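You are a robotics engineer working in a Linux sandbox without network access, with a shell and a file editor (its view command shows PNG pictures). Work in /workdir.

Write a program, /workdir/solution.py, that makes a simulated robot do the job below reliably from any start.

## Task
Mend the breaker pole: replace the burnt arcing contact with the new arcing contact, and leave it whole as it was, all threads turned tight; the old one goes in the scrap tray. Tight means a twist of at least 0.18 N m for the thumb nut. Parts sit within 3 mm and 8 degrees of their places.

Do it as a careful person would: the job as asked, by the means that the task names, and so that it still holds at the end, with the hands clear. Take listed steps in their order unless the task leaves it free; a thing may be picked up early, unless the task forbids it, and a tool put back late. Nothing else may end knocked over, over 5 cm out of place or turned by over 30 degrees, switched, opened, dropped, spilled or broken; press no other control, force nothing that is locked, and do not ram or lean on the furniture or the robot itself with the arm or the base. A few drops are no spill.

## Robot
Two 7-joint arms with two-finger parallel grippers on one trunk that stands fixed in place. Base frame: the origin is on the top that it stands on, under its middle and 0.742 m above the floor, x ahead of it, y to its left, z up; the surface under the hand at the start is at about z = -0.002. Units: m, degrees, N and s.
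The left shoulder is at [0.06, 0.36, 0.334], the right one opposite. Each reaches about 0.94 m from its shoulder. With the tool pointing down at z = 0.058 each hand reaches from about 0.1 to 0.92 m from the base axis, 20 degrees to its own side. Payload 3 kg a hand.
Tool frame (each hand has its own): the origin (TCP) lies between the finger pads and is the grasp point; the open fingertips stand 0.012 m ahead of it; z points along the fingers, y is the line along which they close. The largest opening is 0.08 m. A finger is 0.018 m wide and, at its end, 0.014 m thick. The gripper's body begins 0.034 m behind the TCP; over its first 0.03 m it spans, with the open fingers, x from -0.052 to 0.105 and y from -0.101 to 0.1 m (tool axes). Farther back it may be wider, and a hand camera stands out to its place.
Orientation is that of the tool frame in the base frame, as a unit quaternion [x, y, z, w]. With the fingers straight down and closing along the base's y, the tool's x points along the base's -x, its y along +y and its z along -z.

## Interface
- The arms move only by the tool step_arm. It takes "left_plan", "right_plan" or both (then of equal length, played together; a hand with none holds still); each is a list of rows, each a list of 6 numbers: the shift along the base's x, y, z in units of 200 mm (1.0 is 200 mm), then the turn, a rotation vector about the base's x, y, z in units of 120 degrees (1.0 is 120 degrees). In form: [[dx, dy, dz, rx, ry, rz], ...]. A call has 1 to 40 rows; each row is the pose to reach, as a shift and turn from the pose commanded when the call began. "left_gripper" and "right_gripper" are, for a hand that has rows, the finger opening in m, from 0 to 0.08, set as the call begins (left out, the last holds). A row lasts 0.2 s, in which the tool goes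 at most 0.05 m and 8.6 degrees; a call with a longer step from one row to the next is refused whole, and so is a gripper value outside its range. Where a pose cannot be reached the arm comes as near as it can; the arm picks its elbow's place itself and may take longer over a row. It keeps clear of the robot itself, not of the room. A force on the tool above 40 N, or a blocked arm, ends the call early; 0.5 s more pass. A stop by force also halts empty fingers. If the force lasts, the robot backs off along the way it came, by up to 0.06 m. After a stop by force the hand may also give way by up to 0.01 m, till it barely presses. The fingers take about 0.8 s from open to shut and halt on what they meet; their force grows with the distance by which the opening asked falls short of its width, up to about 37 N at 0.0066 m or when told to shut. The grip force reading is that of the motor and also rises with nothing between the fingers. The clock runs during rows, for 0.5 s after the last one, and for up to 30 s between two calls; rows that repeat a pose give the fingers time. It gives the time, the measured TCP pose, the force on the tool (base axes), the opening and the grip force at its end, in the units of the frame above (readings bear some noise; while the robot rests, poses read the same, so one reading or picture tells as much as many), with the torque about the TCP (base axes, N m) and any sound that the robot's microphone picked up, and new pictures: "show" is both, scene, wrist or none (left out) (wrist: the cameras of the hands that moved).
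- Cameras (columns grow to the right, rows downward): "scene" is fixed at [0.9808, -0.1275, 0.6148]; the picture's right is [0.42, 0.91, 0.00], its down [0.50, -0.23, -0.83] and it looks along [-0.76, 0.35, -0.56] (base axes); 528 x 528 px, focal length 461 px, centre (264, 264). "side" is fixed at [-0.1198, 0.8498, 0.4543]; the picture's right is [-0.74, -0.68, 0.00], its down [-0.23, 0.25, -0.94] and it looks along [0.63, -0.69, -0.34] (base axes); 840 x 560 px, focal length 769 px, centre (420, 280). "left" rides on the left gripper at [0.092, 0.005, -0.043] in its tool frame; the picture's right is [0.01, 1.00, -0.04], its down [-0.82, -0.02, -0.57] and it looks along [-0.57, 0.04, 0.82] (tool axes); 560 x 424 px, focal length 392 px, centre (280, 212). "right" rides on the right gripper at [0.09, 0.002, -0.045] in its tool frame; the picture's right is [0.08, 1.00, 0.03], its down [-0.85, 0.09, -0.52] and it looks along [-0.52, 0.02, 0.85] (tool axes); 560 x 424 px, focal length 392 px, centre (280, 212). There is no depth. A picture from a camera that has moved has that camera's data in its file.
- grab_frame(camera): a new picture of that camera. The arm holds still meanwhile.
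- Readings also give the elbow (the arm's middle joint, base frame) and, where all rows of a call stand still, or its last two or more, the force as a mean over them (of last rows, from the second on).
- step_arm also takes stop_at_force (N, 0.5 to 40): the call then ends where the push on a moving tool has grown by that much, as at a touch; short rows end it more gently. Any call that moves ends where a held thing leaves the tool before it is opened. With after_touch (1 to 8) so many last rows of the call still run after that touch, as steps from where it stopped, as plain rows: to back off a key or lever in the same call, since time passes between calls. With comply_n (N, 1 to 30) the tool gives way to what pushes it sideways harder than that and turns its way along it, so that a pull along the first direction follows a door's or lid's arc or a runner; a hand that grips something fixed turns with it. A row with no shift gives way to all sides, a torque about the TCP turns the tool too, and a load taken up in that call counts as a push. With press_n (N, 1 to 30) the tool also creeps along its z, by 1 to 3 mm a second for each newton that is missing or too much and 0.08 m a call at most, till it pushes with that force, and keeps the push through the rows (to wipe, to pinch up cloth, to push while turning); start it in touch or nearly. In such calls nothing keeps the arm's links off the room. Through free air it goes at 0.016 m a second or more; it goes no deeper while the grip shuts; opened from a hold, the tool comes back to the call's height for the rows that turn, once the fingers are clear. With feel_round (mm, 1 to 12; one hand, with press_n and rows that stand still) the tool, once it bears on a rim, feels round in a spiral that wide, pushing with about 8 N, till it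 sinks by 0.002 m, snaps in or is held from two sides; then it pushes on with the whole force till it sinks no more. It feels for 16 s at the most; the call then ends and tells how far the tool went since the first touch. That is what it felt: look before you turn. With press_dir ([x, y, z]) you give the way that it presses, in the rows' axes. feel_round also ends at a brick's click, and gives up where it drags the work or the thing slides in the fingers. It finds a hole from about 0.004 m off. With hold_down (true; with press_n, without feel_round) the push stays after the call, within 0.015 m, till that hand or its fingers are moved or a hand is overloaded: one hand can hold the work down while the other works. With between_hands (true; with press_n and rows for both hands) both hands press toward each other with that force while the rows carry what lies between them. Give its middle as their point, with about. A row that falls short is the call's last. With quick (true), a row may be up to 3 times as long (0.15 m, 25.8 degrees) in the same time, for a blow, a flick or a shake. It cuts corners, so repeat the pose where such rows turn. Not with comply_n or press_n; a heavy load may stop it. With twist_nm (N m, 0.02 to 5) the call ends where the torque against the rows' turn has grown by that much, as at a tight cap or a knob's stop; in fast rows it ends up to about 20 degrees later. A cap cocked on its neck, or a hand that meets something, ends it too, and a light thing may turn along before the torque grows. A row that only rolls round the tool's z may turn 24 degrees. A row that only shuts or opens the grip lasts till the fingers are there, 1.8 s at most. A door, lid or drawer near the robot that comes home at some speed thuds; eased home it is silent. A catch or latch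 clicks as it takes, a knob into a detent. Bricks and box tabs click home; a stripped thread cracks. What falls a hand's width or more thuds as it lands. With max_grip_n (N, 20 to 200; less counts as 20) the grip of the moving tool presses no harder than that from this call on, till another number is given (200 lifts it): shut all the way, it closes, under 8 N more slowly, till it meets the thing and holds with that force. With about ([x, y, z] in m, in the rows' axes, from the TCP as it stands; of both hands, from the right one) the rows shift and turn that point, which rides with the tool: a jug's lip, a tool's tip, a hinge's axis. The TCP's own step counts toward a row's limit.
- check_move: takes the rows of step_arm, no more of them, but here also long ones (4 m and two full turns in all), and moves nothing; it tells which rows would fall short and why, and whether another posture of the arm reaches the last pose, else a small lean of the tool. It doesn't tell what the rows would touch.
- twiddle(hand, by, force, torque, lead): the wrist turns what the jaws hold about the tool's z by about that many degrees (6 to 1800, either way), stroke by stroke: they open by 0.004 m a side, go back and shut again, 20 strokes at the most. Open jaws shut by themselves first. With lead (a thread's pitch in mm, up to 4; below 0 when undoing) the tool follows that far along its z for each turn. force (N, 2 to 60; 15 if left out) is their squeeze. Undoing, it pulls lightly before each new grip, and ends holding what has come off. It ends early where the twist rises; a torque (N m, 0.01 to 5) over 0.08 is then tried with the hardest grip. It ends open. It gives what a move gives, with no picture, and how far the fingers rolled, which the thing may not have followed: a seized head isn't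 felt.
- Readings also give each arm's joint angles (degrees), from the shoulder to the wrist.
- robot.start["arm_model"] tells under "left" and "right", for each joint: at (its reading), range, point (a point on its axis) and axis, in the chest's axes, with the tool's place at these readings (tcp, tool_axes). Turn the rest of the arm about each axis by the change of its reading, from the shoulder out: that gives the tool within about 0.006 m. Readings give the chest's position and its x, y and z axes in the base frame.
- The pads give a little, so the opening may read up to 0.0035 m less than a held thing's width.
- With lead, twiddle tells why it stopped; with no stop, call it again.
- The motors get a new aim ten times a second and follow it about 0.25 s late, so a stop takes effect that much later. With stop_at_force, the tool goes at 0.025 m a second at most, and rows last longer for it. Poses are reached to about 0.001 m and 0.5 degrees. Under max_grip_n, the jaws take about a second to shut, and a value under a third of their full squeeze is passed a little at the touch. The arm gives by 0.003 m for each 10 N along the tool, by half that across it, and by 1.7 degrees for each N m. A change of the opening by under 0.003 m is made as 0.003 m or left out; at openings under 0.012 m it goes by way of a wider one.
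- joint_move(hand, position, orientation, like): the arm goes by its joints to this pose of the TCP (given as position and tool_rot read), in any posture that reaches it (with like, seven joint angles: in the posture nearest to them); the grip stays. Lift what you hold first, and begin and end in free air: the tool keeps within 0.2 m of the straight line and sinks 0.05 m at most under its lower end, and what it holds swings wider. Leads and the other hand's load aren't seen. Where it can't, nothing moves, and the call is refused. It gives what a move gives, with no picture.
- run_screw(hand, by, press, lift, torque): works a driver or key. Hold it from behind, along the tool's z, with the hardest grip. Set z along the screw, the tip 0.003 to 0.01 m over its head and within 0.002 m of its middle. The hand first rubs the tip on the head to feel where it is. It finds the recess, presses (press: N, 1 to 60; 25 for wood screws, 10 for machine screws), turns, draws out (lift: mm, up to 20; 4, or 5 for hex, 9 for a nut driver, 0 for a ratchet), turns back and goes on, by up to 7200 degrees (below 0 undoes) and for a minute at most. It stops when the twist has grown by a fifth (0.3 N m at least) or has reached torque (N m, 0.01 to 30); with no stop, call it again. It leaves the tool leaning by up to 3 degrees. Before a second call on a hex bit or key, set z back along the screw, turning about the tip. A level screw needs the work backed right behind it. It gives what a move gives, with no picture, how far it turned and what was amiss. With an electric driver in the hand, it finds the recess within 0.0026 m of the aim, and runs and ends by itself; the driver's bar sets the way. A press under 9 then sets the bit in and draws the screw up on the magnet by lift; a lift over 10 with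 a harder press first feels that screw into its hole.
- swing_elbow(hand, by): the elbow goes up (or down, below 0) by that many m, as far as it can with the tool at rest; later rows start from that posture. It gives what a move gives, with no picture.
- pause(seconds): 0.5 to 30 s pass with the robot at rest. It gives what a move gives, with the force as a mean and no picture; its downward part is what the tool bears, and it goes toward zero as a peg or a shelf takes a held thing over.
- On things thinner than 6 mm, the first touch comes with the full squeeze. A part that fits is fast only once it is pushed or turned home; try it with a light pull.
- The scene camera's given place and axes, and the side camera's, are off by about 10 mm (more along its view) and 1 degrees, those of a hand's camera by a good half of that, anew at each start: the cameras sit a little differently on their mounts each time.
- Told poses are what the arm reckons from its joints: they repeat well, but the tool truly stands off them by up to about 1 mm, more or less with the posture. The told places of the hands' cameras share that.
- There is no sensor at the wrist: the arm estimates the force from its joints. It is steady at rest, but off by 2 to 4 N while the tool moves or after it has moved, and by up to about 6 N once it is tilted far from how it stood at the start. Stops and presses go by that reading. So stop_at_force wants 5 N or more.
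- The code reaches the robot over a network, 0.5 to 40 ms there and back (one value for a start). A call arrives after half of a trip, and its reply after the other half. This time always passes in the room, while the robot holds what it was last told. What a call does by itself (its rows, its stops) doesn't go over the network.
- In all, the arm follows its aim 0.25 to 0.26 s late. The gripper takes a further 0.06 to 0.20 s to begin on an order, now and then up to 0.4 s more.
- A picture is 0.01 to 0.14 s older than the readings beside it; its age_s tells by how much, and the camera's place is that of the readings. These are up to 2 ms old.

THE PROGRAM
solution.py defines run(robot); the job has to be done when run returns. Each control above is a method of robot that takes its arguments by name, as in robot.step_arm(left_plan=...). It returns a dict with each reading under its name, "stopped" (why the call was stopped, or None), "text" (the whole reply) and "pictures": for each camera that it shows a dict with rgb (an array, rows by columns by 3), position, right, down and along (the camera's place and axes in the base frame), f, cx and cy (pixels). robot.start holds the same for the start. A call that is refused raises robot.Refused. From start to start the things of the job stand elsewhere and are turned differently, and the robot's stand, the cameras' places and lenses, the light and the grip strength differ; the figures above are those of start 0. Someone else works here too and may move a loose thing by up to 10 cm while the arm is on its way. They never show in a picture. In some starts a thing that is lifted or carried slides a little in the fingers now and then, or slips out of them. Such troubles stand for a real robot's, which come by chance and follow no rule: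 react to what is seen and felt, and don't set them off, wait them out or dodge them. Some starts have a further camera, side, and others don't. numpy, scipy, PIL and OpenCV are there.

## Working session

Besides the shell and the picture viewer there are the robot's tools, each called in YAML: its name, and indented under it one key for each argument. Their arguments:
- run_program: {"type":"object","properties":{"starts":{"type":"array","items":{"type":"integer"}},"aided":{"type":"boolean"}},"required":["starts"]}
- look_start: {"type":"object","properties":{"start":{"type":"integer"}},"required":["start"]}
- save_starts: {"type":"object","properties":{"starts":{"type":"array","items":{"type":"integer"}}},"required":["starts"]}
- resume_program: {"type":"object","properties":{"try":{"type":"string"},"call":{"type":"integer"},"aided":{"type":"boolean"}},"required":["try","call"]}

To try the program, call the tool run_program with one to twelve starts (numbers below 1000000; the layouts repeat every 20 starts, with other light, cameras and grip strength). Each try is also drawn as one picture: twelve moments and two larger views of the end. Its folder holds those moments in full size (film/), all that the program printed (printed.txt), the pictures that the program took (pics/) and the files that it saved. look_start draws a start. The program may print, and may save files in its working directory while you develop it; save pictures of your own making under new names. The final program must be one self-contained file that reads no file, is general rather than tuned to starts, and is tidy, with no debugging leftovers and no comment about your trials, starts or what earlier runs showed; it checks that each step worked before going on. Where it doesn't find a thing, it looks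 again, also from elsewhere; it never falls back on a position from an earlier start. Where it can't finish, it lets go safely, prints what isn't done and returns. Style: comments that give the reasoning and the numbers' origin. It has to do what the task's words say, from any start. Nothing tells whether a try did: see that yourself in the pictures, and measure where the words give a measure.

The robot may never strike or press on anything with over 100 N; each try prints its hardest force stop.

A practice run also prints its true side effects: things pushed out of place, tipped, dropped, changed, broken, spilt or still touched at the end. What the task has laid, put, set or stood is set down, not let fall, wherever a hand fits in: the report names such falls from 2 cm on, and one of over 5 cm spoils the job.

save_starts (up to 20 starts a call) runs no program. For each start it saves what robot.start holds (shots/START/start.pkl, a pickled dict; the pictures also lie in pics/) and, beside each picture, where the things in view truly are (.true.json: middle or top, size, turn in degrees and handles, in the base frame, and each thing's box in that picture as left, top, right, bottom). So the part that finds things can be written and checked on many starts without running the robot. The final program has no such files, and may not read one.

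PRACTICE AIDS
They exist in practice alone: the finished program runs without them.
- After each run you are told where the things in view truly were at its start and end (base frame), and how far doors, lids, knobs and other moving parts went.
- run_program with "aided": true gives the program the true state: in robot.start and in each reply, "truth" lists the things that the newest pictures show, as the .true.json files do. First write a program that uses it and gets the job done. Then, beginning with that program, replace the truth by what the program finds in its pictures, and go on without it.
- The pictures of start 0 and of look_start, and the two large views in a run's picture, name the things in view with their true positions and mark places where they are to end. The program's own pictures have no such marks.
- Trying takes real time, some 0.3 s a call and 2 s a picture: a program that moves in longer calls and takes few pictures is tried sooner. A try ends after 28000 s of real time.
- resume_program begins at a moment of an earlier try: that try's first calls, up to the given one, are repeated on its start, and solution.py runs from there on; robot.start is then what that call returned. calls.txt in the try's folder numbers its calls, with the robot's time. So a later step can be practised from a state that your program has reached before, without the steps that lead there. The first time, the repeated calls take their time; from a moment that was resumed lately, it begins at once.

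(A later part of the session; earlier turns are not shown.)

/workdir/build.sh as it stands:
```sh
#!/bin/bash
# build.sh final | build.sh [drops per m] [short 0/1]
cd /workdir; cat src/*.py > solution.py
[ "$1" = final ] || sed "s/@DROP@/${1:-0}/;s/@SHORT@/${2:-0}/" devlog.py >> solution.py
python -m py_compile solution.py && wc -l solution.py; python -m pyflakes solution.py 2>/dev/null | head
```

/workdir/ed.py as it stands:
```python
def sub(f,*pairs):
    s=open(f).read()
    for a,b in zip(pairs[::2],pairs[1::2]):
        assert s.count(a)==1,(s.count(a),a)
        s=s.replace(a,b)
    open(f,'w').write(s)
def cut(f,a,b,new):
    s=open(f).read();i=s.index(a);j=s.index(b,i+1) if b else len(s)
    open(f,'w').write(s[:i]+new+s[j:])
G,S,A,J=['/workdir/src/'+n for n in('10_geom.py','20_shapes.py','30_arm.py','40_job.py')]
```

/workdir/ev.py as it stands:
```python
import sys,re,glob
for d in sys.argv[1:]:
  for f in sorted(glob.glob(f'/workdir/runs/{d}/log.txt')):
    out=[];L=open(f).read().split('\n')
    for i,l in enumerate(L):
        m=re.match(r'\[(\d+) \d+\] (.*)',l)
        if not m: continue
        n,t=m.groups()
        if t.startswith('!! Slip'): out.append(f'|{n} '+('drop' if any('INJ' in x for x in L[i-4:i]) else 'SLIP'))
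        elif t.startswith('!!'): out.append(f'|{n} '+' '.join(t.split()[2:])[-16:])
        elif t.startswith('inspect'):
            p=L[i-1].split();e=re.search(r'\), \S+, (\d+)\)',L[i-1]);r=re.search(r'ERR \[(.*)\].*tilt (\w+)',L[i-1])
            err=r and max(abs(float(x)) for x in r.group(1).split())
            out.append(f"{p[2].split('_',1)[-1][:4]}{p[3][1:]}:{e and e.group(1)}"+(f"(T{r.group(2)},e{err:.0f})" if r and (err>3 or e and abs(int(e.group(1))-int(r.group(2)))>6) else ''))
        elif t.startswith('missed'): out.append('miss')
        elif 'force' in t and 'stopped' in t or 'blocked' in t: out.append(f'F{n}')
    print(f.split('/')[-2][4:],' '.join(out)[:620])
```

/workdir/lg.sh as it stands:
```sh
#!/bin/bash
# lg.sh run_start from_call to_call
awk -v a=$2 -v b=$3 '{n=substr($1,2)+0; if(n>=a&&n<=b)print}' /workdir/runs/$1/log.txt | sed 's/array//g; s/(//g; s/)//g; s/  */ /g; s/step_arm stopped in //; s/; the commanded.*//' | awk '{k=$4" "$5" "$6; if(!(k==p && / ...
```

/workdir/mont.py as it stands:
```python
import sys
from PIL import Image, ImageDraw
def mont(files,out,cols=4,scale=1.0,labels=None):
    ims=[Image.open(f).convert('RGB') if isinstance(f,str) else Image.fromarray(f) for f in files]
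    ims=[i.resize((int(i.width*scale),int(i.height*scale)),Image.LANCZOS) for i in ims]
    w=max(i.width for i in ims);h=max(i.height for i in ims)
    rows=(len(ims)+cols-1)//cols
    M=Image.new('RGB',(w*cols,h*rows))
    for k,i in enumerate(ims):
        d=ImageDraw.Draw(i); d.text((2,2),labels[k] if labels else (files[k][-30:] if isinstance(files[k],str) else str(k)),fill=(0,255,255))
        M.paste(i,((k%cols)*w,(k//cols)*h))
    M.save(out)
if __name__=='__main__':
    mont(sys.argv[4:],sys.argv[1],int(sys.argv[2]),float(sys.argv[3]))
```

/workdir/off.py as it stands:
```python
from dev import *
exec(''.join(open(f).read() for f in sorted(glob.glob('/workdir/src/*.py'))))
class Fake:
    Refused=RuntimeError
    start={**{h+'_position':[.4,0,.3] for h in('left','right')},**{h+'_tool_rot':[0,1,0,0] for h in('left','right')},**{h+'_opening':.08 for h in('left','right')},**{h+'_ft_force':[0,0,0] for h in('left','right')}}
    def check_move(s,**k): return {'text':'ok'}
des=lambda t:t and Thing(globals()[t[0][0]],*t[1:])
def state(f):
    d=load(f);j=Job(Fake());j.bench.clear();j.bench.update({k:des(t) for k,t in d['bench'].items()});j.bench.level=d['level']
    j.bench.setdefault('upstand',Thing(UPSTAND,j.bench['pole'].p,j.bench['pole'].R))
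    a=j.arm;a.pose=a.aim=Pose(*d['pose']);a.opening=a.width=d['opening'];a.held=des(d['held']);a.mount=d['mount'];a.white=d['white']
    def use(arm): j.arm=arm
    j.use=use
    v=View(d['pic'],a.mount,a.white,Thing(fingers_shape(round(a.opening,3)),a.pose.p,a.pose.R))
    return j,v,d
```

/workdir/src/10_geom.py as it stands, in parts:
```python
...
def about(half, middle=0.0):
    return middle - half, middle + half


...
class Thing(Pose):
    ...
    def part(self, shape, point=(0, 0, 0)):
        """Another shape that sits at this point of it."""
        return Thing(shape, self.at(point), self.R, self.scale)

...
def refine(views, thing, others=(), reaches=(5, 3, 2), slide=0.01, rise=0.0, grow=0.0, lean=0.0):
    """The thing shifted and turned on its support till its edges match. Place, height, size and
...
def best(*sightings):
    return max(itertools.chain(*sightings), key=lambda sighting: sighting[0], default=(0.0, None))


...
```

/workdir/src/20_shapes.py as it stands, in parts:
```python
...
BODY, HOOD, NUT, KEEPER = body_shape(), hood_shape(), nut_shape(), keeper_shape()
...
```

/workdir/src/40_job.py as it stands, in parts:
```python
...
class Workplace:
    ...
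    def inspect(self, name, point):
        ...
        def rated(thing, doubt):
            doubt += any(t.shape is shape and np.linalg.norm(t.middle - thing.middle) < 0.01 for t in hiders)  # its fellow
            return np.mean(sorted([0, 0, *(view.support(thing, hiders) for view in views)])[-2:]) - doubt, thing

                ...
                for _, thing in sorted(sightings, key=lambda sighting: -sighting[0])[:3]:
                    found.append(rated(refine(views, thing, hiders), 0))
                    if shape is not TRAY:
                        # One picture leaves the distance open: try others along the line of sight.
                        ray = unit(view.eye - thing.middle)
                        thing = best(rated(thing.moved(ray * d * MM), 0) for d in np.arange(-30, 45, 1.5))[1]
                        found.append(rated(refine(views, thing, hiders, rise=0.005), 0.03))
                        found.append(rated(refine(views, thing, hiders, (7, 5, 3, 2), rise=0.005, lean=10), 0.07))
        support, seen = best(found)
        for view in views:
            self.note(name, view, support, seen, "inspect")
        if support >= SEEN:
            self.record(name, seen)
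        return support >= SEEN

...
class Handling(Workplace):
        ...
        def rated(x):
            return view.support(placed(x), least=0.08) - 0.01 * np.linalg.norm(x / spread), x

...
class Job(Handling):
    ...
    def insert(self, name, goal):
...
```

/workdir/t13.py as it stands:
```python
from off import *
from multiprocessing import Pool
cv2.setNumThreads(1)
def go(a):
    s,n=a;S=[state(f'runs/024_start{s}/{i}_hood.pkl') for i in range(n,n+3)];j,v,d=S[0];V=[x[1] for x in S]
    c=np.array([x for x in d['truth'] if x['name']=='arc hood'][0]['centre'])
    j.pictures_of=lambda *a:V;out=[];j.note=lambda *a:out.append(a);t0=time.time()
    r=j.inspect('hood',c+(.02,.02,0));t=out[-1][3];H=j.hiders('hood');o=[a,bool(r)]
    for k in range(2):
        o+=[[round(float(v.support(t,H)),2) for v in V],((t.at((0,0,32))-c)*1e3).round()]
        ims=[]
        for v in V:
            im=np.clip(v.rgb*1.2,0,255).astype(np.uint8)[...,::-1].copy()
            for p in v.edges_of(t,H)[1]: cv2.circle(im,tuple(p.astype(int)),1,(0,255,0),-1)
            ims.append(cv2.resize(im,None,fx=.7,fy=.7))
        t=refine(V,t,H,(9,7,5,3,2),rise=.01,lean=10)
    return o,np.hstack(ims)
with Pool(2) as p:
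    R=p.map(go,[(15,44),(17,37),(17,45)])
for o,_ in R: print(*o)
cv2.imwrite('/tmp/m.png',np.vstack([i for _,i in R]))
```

View /tmp/m.png

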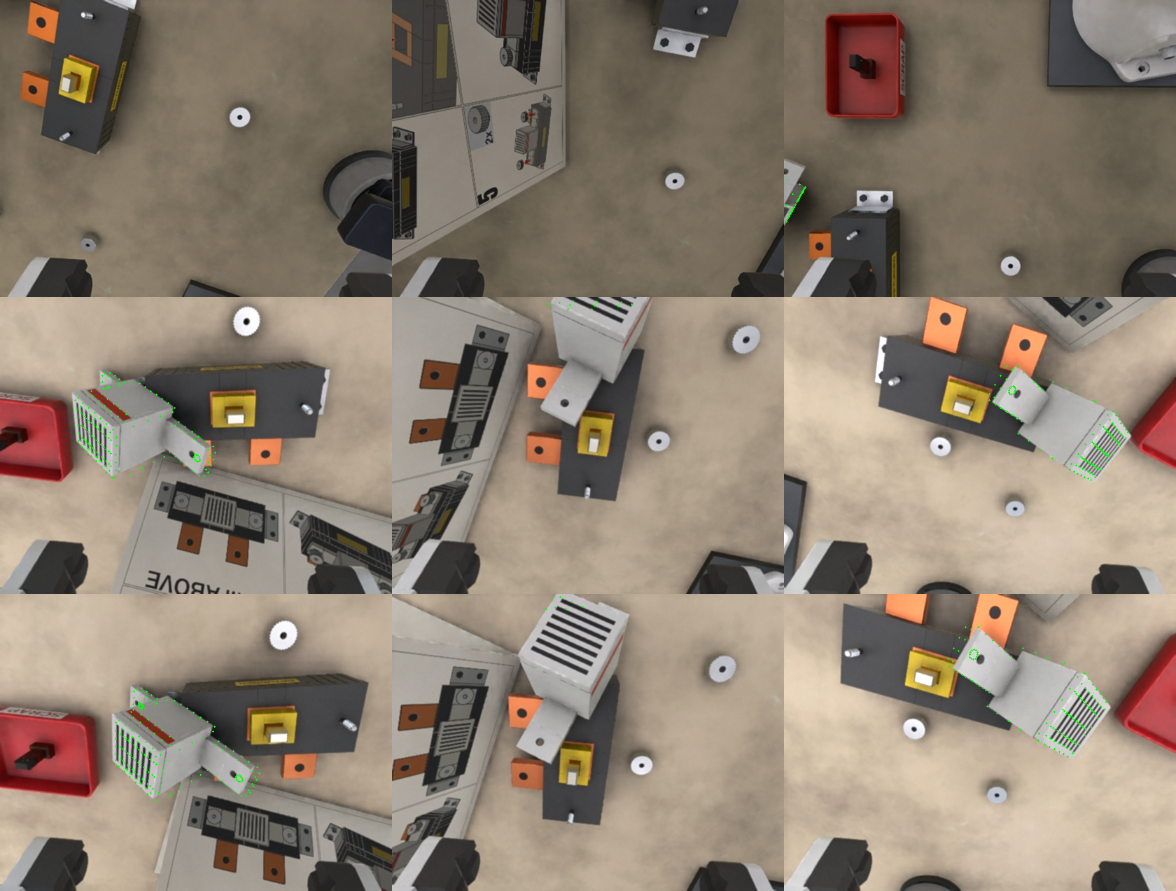

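```bash
cd /workdir && cat > /tmp/e.py <<'E'
import sys; sys.path.insert(0,'/workdir')
from ed import *
sub(J,'''        support, seen = best(found)
        for view in views:''','''        if shape is HOOD:  # its slots repeat, so a fit may be one slot off
            thing = best(found)[1]
            found += [rated(refine(views, thing.part(HOOD, (0, y, 0)), hiders, rise=0.005, lean=10), 0.07) for y in about(7)]
        support, seen = best(found)
        for view in views:''')
sub('/workdir/t13.py','(15,44),','')
E
python /tmp/e.py; export OMP_NUM_THREADS=1 OPENBLAS_NUM_THREADS=1; timeout 500 python t13.py; ./build.sh 0.8 1
```

```text
(17, 37) True [0.96, 0.0, 0.98] [ 0. -0.  0.] [0.96, 0.0, 0.98] [ 0. -0.  0.]
(17, 45) True [0.96, 0.0, 0.98] [0. 0. 0.] [0.96, 0.0, 0.98] [0. 0. 0.]
1636 solution.py
```

run_program:
  starts: [0,1,2,4,6,9,10,13,15,17,18,19]
  aided: true

```text
start 0: the program ran to its end; ended at 894 s after 537 calls; force stops 0; side effects: none; picture: runs/025_start0/film.png
truly, at the start (base frame, m): arcing contact middle [0.266, 0.347, 0.022], turned 10.0 degrees; arc hood middle [0.341, 0.145, 0.079], turned -88.0 degrees; thumb nut middle [0.339, 0.212, 0.062], turned -88.0 degrees; thumb nut middle [0.344, 0.077, 0.062], turned -88.0 degrees; pole scrap top [0.372, -0.115, 0.002], turned -105.0 degrees; leaflet middle [0.625, 0.045, 0.124], turned -80.0 degrees; scrap tray middle [0.372, -0.115, 0.013], turned -105.0 degrees
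truly, at the end (base frame, m): arcing contact middle [0.341, 0.145, 0.057], turned -88.0 degrees; arc hood middle [0.34, 0.144, 0.079], turned -88.0 degrees; thumb nut middle [0.339, 0.212, 0.068], turned -29.0 degrees; thumb nut middle [0.344, 0.077, 0.068], turned -41.0 degrees; burnt arcing contact middle [0.386, -0.118, 0.025], turned -114.0 degrees; pole scrap top [0.372, -0.115, 0.002], turned -105.0 degrees
calls 537 clock 894 pics 48 real 1083 cpu 75

start 1: the program ran to its end; ended at 1539 s after 871 calls; force stops 0; side effects: none; picture: runs/025_start1/film.png
truly, at the start (base frame, m): arcing contact middle [0.267, 0.182, 0.023], turned -28.0 degrees; arc hood middle [0.27, -0.001, 0.086], turned -83.0 degrees; thumb nut middle [0.261, 0.072, 0.069], turned 65.0 degrees; thumb nut middle [0.278, -0.074, 0.067], turned -83.0 degrees; pole scrap top [0.335, -0.281, 0.001], turned -87.0 degrees; leaflet middle [0.537, -0.021, 0.123], turned -67.0 degrees
truly, at the end (base frame, m): arcing contact middle [0.269, -0.001, 0.062], turned -83.0 degrees; arc hood middle [0.269, 0.0, 0.086], turned -83.0 degrees; thumb nut middle [0.41, 0.3, 0.006], turned -19.0 degrees; thumb nut middle [0.288, -0.047, 0.073], turned 19.0 degrees; burnt arcing contact middle [0.315, -0.244, 0.009], turned 67.0 degrees; pole scrap top [0.328, -0.278, 0.001], turned -88.0 degrees
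Stopped: the hands can't get at it. Not done: put on the right nut; put on the left nut
calls 871 clock 1539 pics 106 real 1790 cpu 337

start 2: the program ran to its end; ended at 823 s after 482 calls; force stops 1, the hardest at 42 N; side effects: none; picture: runs/025_start2/film.png
truly, at the start (base frame, m): arcing contact middle [0.327, 0.151, 0.013], turned 95.0 degrees; arc hood middle [0.269, -0.043, 0.069], turned -96.0 degrees; thumb nut middle [0.276, 0.023, 0.053], turned -5.0 degrees; thumb nut middle [0.263, -0.108, 0.054], turned -124.0 degrees; pole scrap top [0.275, -0.296, -0.006], turned -92.0 degrees; leaflet middle [0.537, -0.103, 0.13], turned -102.0 degrees
truly, at the end (base frame, m): arcing contact middle [0.269, -0.043, 0.048], turned 84.0 degrees; arc hood middle [0.269, -0.043, 0.069], turned -96.0 degrees; thumb nut middle [0.276, 0.023, 0.058], turned 53.0 degrees; thumb nut middle [0.263, -0.108, 0.058], turned 98.0 degrees; burnt arcing contact middle [0.288, -0.297, 0.017], turned -92.0 degrees; pole scrap top [0.275, -0.296, -0.006], turned -92.0 degrees
calls 482 clock 823 pics 46 real 980 cpu 72

start 4: the program ran to its end; ended at 1303 s after 768 calls; force stops 1, the hardest at 40 N; side effects: none; picture: runs/025_start4/film.png
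truly, at the start (base frame, m): arcing contact middle [0.209, 0.163, 0.015], turned -78.0 degrees; arc hood middle [0.37, 0.065, 0.074], turned -85.0 degrees; thumb nut middle [0.364, 0.133, 0.059], turned -176.0 degrees; thumb nut middle [0.376, -0.004, 0.057], turned -85.0 degrees; pole scrap top [0.442, -0.185, -0.005], turned -98.0 degrees; leaflet middle [0.569, 0.179, 0.118], turned -66.0 degrees; scrap tray middle [0.442, -0.185, 0.007], turned -98.0 degrees
truly, at the end (base frame, m): arcing contact middle [0.37, 0.064, 0.052], turned -85.0 degrees; arc hood middle [0.37, 0.065, 0.074], turned -85.0 degrees; thumb nut middle [0.364, 0.133, 0.063], turned -10.0 degrees; thumb nut middle [0.376, -0.004, 0.063], turned -42.0 degrees; burnt arcing contact middle [0.439, -0.185, 0.019], turned -98.0 degrees; pole scrap top [0.442, -0.185, -0.005], turned -99.0 degrees
calls 768 clock 1303 pics 81 real 1630 cpu 257

start 6: the program ran to its end; ended at 1160 s after 700 calls; force stops 0; side effects: none; picture: runs/025_start6/film.png
truly, at the start (base frame, m): arcing contact middle [0.359, 0.158, 0.016], turned -137.0 degrees; arc hood middle [0.261, 0.009, 0.076], turned -94.0 degrees; thumb nut middle [0.265, 0.079, 0.059], turned 45.0 degrees; thumb nut middle [0.256, -0.062, 0.059], turned 104.0 degrees; pole scrap top [0.293, -0.25, -0.005], turned -105.0 degrees; leaflet middle [0.493, 0.076, 0.124], turned -93.0 degrees; scrap tray middle [0.293, -0.25, 0.007], turned -105.0 degrees
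truly, at the end (base frame, m): arcing contact middle [0.26, 0.009, 0.054], turned -94.0 degrees; arc hood middle [0.261, 0.009, 0.076], turned -94.0 degrees; thumb nut middle [0.265, 0.079, 0.065], turned 54.0 degrees; thumb nut middle [0.256, -0.062, 0.065], turned -77.0 degrees; burnt arcing contact middle [0.292, -0.249, 0.02], turned -105.0 degrees; pole scrap top [0.293, -0.25, -0.005], turned -105.0 degrees
calls 700 clock 1160 pics 70 real 1368 cpu 126

start 9: the program ran to its end; ended at 1458 s after 796 calls; force stops 0; side effects: none; picture: runs/025_start9/film.png
truly, at the start (base frame, m): arcing contact middle [0.273, 0.198, 0.024], turned 60.0 degrees; arc hood middle [0.311, 0.066, 0.085], turned -84.0 degrees; thumb nut middle [0.303, 0.138, 0.067], turned -84.0 degrees; thumb nut middle [0.319, -0.005, 0.067], turned -84.0 degrees; pole scrap top [0.364, -0.225, 0.002], turned -74.0 degrees; leaflet middle [0.568, 0.024, 0.136], turned -88.0 degrees
truly, at the end (base frame, m): arcing contact middle [0.273, 0.198, 0.024], turned 60.0 degrees; arc hood middle [0.311, 0.066, 0.085], turned -84.0 degrees; thumb nut middle [0.411, 0.39, 0.007], turned 70.0 degrees; thumb nut middle [0.35, -0.256, 0.011], turned -159.0 degrees; pole scrap top [0.365, -0.227, 0.002], turned -77.0 degrees
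Stopped: something was in the fingers' way. Not done: take off the right nut; take off the hood; take off the keeper; scrap the burnt contact; put on the new contact; put on the keeper; put on the hood; put on the right nut; put on the left nut
calls 796 clock 1458 pics 91 real 1758 cpu 396

start 10: the program ran to its end; ended at 1082 s after 660 calls; force stops 0; side effects: none; picture: runs/025_start10/film.png
truly, at the start (base frame, m): arcing contact middle [0.133, 0.054, 0.021], turned 46.0 degrees; arc hood middle [0.285, 0.085, 0.075], turned -87.0 degrees; thumb nut middle [0.282, 0.149, 0.061], turned 9.0 degrees; thumb nut middle [0.288, 0.021, 0.06], turned -32.0 degrees; pole scrap top [0.333, -0.171, 0.002], turned -89.0 degrees; leaflet middle [0.517, 0.11, 0.122], turned -85.0 degrees; scrap tray middle [0.333, -0.171, 0.013], turned -89.0 degrees
truly, at the end (base frame, m): arcing contact middle [0.285, 0.085, 0.055], turned -87.0 degrees; arc hood middle [0.286, 0.085, 0.075], turned -87.0 degrees; thumb nut middle [0.282, 0.149, 0.066], turned -159.0 degrees; thumb nut middle [0.288, 0.021, 0.066], turned -41.0 degrees; burnt arcing contact middle [0.347, -0.173, 0.024], turned -89.0 degrees; pole scrap top [0.333, -0.171, 0.002], turned -89.0 degrees
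calls 660 clock 1082 pics 67 real 1313 cpu 134

start 13: the program ran to its end; ended at 1017 s after 643 calls; force stops 1, the hardest at 92 N; side effects: pole burnt was dropped, not set down; picture: runs/025_start13/film.png
truly, at the start (base frame, m): arcing contact middle [0.279, 0.113, 0.021], turned 60.0 degrees; arc hood middle [0.353, 0.013, 0.076], turned -94.0 degrees; thumb nut middle [0.358, 0.076, 0.061], turned -13.0 degrees; thumb nut middle [0.348, -0.051, 0.061], turned 98.0 degrees; pole scrap top [0.345, -0.242, 0.002], turned -90.0 degrees; leaflet middle [0.537, 0.074, 0.139], turned -97.0 degrees; scrap tray middle [0.345, -0.242, 0.014], turned -90.0 degrees
truly, at the end (base frame, m): arcing contact middle [0.353, 0.013, 0.055], turned 85.0 degrees; arc hood middle [0.353, 0.013, 0.076], turned -95.0 degrees; thumb nut middle [0.358, 0.076, 0.065], turned -8.0 degrees; thumb nut middle [0.348, -0.051, 0.065], turned 104.0 degrees; burnt arcing contact middle [0.347, -0.218, 0.025], turned -91.0 degrees; pole scrap top [0.345, -0.242, 0.002], turned -90.0 degrees
calls 643 clock 1017 pics 65 real 1186 cpu 85

start 15: the program ran to its end; ended at 858 s after 515 calls; force stops 0; side effects: none; picture: runs/025_start15/film.png
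truly, at the start (base frame, m): arcing contact middle [0.243, 0.155, 0.014], turned -62.0 degrees; arc hood middle [0.383, -0.013, 0.07], turned -89.0 degrees; thumb nut middle [0.382, 0.053, 0.053], turned -89.0 degrees; thumb nut middle [0.384, -0.079, 0.055], turned 89.0 degrees; pole scrap top [0.389, -0.28, -0.006], turned -90.0 degrees; leaflet middle [0.608, 0.067, 0.124], turned -81.0 degrees; scrap tray middle [0.389, -0.28, 0.006], turned -90.0 degrees
truly, at the end (base frame, m): arcing contact middle [0.383, -0.013, 0.048], turned -89.0 degrees; arc hood middle [0.384, -0.013, 0.07], turned -89.0 degrees; thumb nut middle [0.382, 0.053, 0.058], turned 44.0 degrees; thumb nut middle [0.384, -0.079, 0.058], turned 59.0 degrees; burnt arcing contact middle [0.389, -0.28, 0.018], turned -89.0 degrees; pole scrap top [0.389, -0.28, -0.006], turned -90.0 degrees
calls 515 clock 858 pics 51 real 1023 cpu 74

start 17: the program ran to its end; ended at 1548 s after 944 calls; force stops 1, the hardest at 40 N; side effects: none; picture: runs/025_start17/film.png
truly, at the start (base frame, m): arcing contact middle [0.238, 0.348, 0.013], turned -102.0 degrees; arc hood middle [0.37, 0.1, 0.069], turned -84.0 degrees; thumb nut middle [0.363, 0.165, 0.053], turned 157.0 degrees; thumb nut middle [0.376, 0.035, 0.054], turned 38.0 degrees; pole scrap top [0.432, -0.154, -0.006], turned -93.0 degrees; leaflet middle [0.594, 0.21, 0.13], turned -103.0 degrees; scrap tray middle [0.432, -0.154, 0.005], turned -93.0 degrees
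truly, at the end (base frame, m): arcing contact middle [0.238, 0.348, 0.013], turned -102.0 degrees; arc hood middle [0.37, 0.1, 0.069], turned -84.0 degrees; thumb nut middle [0.2, 0.029, -0.002], turned -65.0 degrees; thumb nut middle [0.407, -0.084, 0.003], turned 180.0 degrees; pole scrap top [0.435, -0.156, -0.006], turned -83.0 degrees
Stopped: it isn't where it was. Not done: take off the right nut; take off the hood; take off the keeper; scrap the burnt contact; put on the new contact; put on the keeper; put on the hood; put on the right nut; put on the left nut
calls 944 clock 1548 pics 95 real 1773 cpu 322

start 18: the program ran to its end; ended at 1003 s after 620 calls; force stops 0; side effects: none; picture: runs/025_start18/film.png
truly, at the start (base frame, m): arcing contact middle [0.223, 0.096, 0.017], turned -35.0 degrees; arc hood middle [0.365, 0.085, 0.076], turned -87.0 degrees; thumb nut middle [0.36, 0.154, 0.061], turned -114.0 degrees; thumb nut middle [0.369, 0.016, 0.059], turned 115.0 degrees; pole scrap top [0.405, -0.173, -0.003], turned -99.0 degrees; leaflet middle [0.595, 0.202, 0.126], turned -101.0 degrees
truly, at the end (base frame, m): arcing contact middle [0.365, 0.086, 0.054], turned -87.0 degrees; arc hood middle [0.365, 0.086, 0.076], turned -87.0 degrees; thumb nut middle [0.36, 0.154, 0.065], turned 148.0 degrees; thumb nut middle [0.369, 0.016, 0.065], turned 145.0 degrees; burnt arcing contact middle [0.404, -0.172, 0.021], turned -99.0 degrees; pole scrap top [0.405, -0.173, -0.003], turned -99.0 degrees
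calls 620 clock 1003 pics 62 real 1167 cpu 96

start 19: the program ran to its end; ended at 957 s after 572 calls; force stops 0; side effects: none; picture: runs/025_start19/film.png
truly, at the start (base frame, m): arcing contact middle [0.357, 0.135, 0.021], turned -176.0 degrees; arc hood middle [0.309, -0.016, 0.078], turned -89.0 degrees; thumb nut middle [0.308, 0.051, 0.063], turned -131.0 degrees; thumb nut middle [0.31, -0.084, 0.061], turned -89.0 degrees; pole scrap top [0.358, -0.277, 0.001], turned -86.0 degrees; leaflet middle [0.543, -0.091, 0.125], turned -75.0 degrees; scrap tray middle [0.358, -0.277, 0.012], turned -86.0 degrees
truly, at the end (base frame, m): arc hood middle [0.309, -0.016, 0.078], turned -89.0 degrees; thumb nut middle [0.308, 0.051, 0.068], turned -122.0 degrees; thumb nut middle [0.31, -0.084, 0.068], turned -105.0 degrees; burnt arcing contact middle [0.36, -0.276, 0.025], turned -86.0 degrees; pole scrap top [0.358, -0.277, 0.001], turned -86.0 degrees
calls 572 clock 957 pics 55 real 1137 cpu 83
```

```bash
cd /workdir; python ev.py '025_*' | cut -c1-430; for s in 2 4 13 17; do grep -B2 "passed its limit" runs/025_start$s/log.txt | sed 's/array//g; s/  */ /g' | cut -c1-125; done
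```

```text
start0 |385 drop burn.93:0 miss
start1 |274 drop hood.99:0 |342 drop burn.93:96 |461 drop righ.79:90 |491 dn't close on it righ.82:84(T90,e3) |524 dn't close on it righ.73:88 righ.87:0 |605 drop righ.88:10(T0,e1) |641 drop righ.83:90 |659  can't get at it righ.85:90 |675  can't get at it righ.85:90 |691  can't get at it righ.87:90 |707  can't get at it righ.86:90 |723  can't get at it righ.84:90 |739  can't get at it righ.83:90 |755  can't get at it righ.86:
start10 new_.60:98(T0,e180) new_.00:0 |384 drop keep.99:0 |468 drop keep.99:0 miss |579 n't where it was left.85:4 |613 drop left.91:0
start13 |283 drop hood.93:0 |370 drop burn.94:0 |433 drop keep.00:0 |472 drop keep.99:0 F511 |511 drop keep.99:0
start15 |464 drop left.99:0 miss
start17 |305 drop righ.80:90 |332 n't where it was righ.87:90 |362 n't where it was righ.85:90(T90,e4) |394 n't where it was righ.82:94(T90,e5) |422 n't where it was righ.85:90 F454 |456 dn't close on it righ.84:90(T90,e6) |490 n't where it was righ.91:90(T90,e5) |523 the fingers' way righ.84:90 |562 the fingers' way righ.81:90 |590 the fingers' way righ.82:90 |618 the fingers' way righ.81:90 |646 the fingers' way righ.80:90 |
start18 |351 drop burn.94:0 |405 drop new_.89:98 new_.88:0 miss
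start19 |172 drop left.93:0 |359 drop keep.99:0 |476 drop hood.92:0
start2 miss miss F443
start4 |277 drop righ.89:0 |310 drop hood.87:0 |426 drop keep.93:0 |485 drop hood.41:59(T28,e44) hood.92:28 |538 SLIP hood.99:180 |576 drop hood.97:90 |632 drop hood.90:91 F670 hood.83:0 miss
start6 |171 drop left.94:0 |286 drop righ.95:180 |348 drop keep.99:0 righ.83:90 righ.00:0 miss |653 drop left.88:0
start9 |281 drop righ.79:111(T126,e10) |308 n't where it was righ.81:138(T126,e15) |339 n't where it was righ.73:90(T126,e17) |369 n't where it was righ.79:140(T126,e16) |386  can't get at it righ.81:136(T126,e10) |402  can't get at it righ.84:132(T126,e11) |418  can't get at it righ.80:137(T126,e15) |434  can't get at it righ.82:90(T126,e5) |459 n't where it was righ.80:140(T126,e14) |485 n't where it was righ.80:90(T126,e3) 
[442 760] step_arm stopped in row 9 (right hand): touch
[442 760] missed [-0.24 -0.07 7.14]
[443 763] step_arm the right tool went since the first touch: [-0.0002, 0.0016, -0.0095] | stopped in row 2 (right hand): the
[669 1143] step_arm stopped in row 13 (right hand): touch
[669 1143] down [ 0.96 -0.43 -1.02]
[670 1144] step_arm stopped in row 1 (right hand): the force on the tool passed its limit at 40 N (the readings are from afte
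[509 822] press 0 [-6.2 -6.3 30. ] True
[511 822] INJECTED DROP [353. 13. 50.]
[511 824] step_arm stopped in row 2 (right hand): the force on the tool passed its limit at 92 N (the readings are from after
[441 711] plan 0.9s right nut right ('take yaw 76 tilt 36', 'put', ([ 456., -345., 14.]), 104, 53, 0.016)
[448 734] 24_right_nut 0.49 (([388.1, -72.4, 2.1]), -101.6, 90) ERR [ 0.5 2.1 -0.9] yaw 2.4 tilt 90
[454 743] step_arm stopped in row 1 (right hand): the force on the tool passed its limit at 40 N (the readings are from after
```

```bash
cd /workdir && python mont.py /tmp/m.png 4 0.7 runs/025_start17/{06,07,09,24}_right_nut.png runs/025_start9/{05,06,08}_right_nut.png $(ls -t runs/025_start1/*right_nut.png | head -1) 2>&1 | tail -1; ./lg.sh 025_start17 320 565 140 | grep "plan\|right_nut\|touch" | cut -d' ' -f3- | head -32;  ./lg.sh 025_start1 478 530 140 | cut -d' ' -f3-
```

```text
05_right_nut 0.80 [387.5, -74.3, 2.1], -105.0, 90 ERR [-0.5 0.2 -0.9] yaw -1.0 tilt 90 inspect
plan 1.0s right nut right 'take yaw 75 tilt 36', 'put', [ 457., -345., 14.], 104, 53, 0.016
08_right_nut 0.28 [385.5, -59.3, 2.1], 65.3, 90 ERR [-3.7 15.7 -0.9] yaw -10.7 tilt 90
09_right_nut 0.87 [387.2, -73.9, 2.1], -102.7, 90 ERR [-0.5 0.6 -0.9] yaw 1.3 tilt 90 inspect
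plan 0.9s right nut right 'take yaw 77 tilt 36', 'put', [ 456., -345., 14.], 106, 53, 0.016
12_right_nut 0.23 [385.6, -53.3, 2.1], 74.2, 90 ERR [-2.5 21.3 -0.9] yaw -1.8 tilt 90
13_right_nut 0.85 [391.2, -89.4, 2.1], 155.5, 90 ERR [-1.8 -4.2 -0.9] yaw 79.5 tilt 90 inspect
plan 7.1s right nut right 'take yaw -39 tilt 20', 'put', [ 453., -371., 6.], -24, 50, 0.016
16_right_nut 0.62 [397.2, -91.7, 2.1], -27.5, 90 ERR [ 4.3 -6.1 -0.9] yaw 76.5 tilt 90
17_right_nut 0.82 [383.2, -94.7, 4.2], 75.8, 94 ERR [-0.9 -5.2 0.6] yaw -0.2 tilt 90 inspect
plan 1.4s right nut right 'take yaw 78 tilt 30', 'put', [ 405., -371., 29.], -12, 30, 0.016
20_right_nut 0.39 [385. , -83.8, 4.2], -104.6, 94 ERR [-0.1 5.8 0.6] yaw -0.6 tilt 90
21_right_nut 0.85 [388.1, -74.4, 2.1], -104.3, 90 ERR [ 0.2 0.1 -0.9] yaw -0.3 tilt 90 inspect
plan 0.9s right nut right 'take yaw 76 tilt 36', 'put', [ 456., -345., 14.], 104, 53, 0.016
24_right_nut 0.49 [388.1, -72.4, 2.1], -101.6, 90 ERR [ 0.5 2.1 -0.9] yaw 2.4 tilt 90
25_right_nut 0.84 [399.6, -94.1, 2.1], 133.2, 90 ERR [-1.7 -5.5 -0.9] yaw 55.2 tilt 90 inspect
plan 0.9s right nut right 'take yaw -47 tilt 45', 'put', [ 495., -370., 32.], -2, 45, 0.016
28_right_nut 0.62 [404.8, -96.3, 2.1], 144.2, 90 ERR [ 2.6 -8.8 -0.9] yaw 66.2 tilt 90
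29_right_nut 0.91 [393.7, -95.3, 3.6], 78.1, 90 ERR [-0.7 -4.7 0.6] yaw 0.1 tilt 90 inspect
plan 1.4s right nut left 'take yaw -102 tilt 36', 'put', [ 403., -374., 29.], 123, 36, 0.008
32_right_nut 0.65 [393.4, -94.8, 3.6], 80.2, 90 ERR [-1.3 -4.2 0.6] yaw 2.2 tilt 90
row 16 left hand: touch
row 4 left hand: touch
33_right_nut 0.84 [396. , -75.3, 2.1], -103.2, 90 ERR [ 0.3 -0.8 -0.9] yaw -1.2 tilt 90 inspect
plan 2.2s right nut left 'take yaw -103 tilt 45', 'put', [246., -72., 30.], -148, 45, 0.008
36_right_nut 0.84 [396.8, -75.6, 2.1], -103.3, 90 ERR [ 1. -1.1 -0.9] yaw -1.3 tilt 90
row 16 left hand: touch
row 4 left hand: touch
30_right_nut 0.79 [ 380.8, -212. , 10.2], 7.6, 90 ERR [ 0.4 -0.9 -1.8] yaw 0.6 tilt 90 inspect
inspect 21.4s True
>> put_on right nut
plan 1.3s right nut right 'take yaw -172 tilt 36', 'put', [ 488., -411., 19.], 114, 53, 0.016
33_right_nut 0.97 [ 377.9, -212.6, 10.2], 140.5, 90 ERR [-2.5 -1.1 -1.8] yaw -46.5 tilt 90
!! Mishap the fingers didn't close on it
>> hunt right nut
34_right_nut 0.82 [ 382.4, -222.9, 6.9], 2.7, 84 ERR [ 2.1 -0.5 -3.2] yaw -2.3 tilt 90 inspect
inspect 19.7s True
>> put_on right nut
plan 1.4s right nut left 'take yaw 179 tilt 34', 'put', [316., 265., 24.], -69, 46, 0.016
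37_right_nut 0.81 [ 379.4, -220.8, 7.4], 104.7, 84 ERR [-1. 1.1 -2.7] yaw -80.3 tilt 90
!! Mishap the fingers didn't close on it
>> hunt right nut
```

View /tmp/m.png

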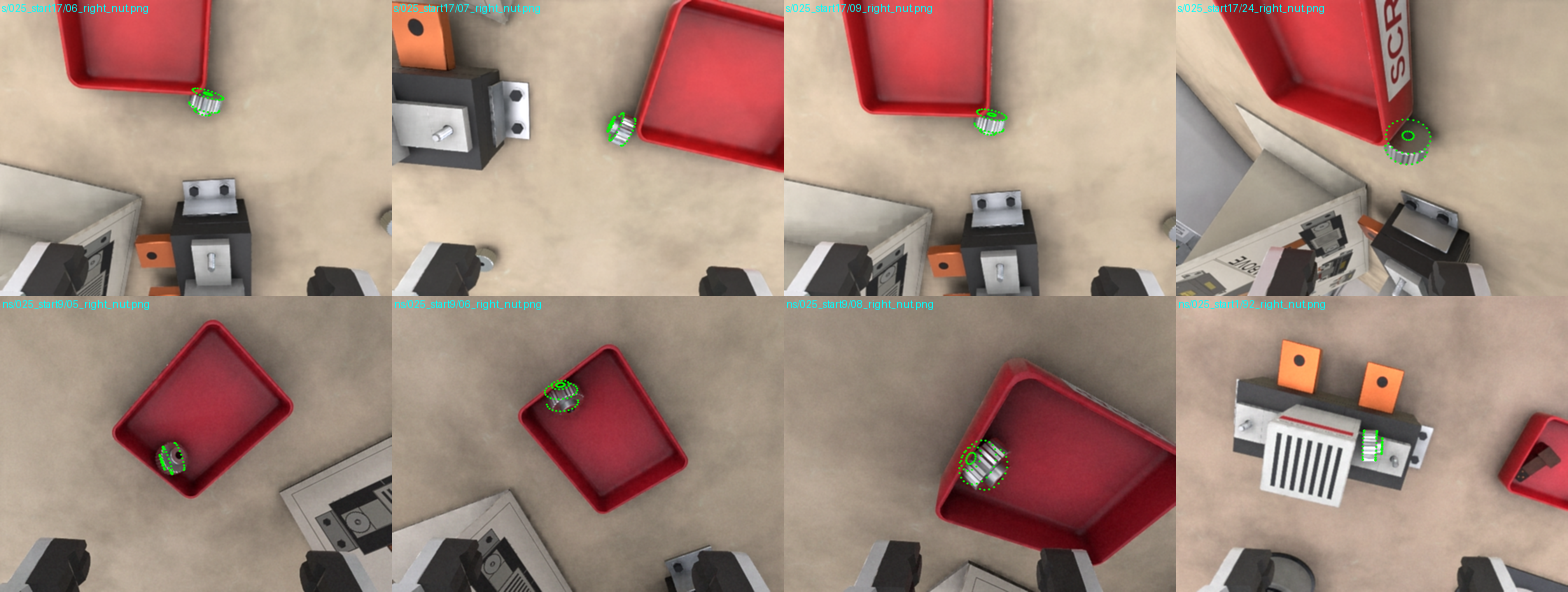

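```bash
cd /workdir && ls && wc -l src/* && cat build.sh
```

```text
__pycache__
base.py
build.sh
cal.pkl
collect.py
dev.py
devlog.py
dims.py
dims2.py
dims3.py
ed.py
ev.py
exp1.py
lg.sh
mont.py
off.py
pics
runs
shots
solution.py
src
start0
t.py
t10.py
t11.py
t12.py
t13.py
t2.py
t3.py
t4.py
t5.py
t6.py
t7.py
t8.py
t9.py
u.py
v
  463 src/10_geom.py
  176 src/20_shapes.py
  212 src/30_arm.py
  680 src/40_job.py
 1531 total
#!/bin/bash
# build.sh final | build.sh [drops per m] [short 0/1]
cd /workdir; cat src/*.py > solution.py
[ "$1" = final ] || sed "s/@DROP@/${1:-0}/;s/@SHORT@/${2:-0}/" devlog.py >> solution.py
python -m py_compile solution.py && wc -l solution.py; python -m pyflakes solution.py 2>/dev/null | head
```

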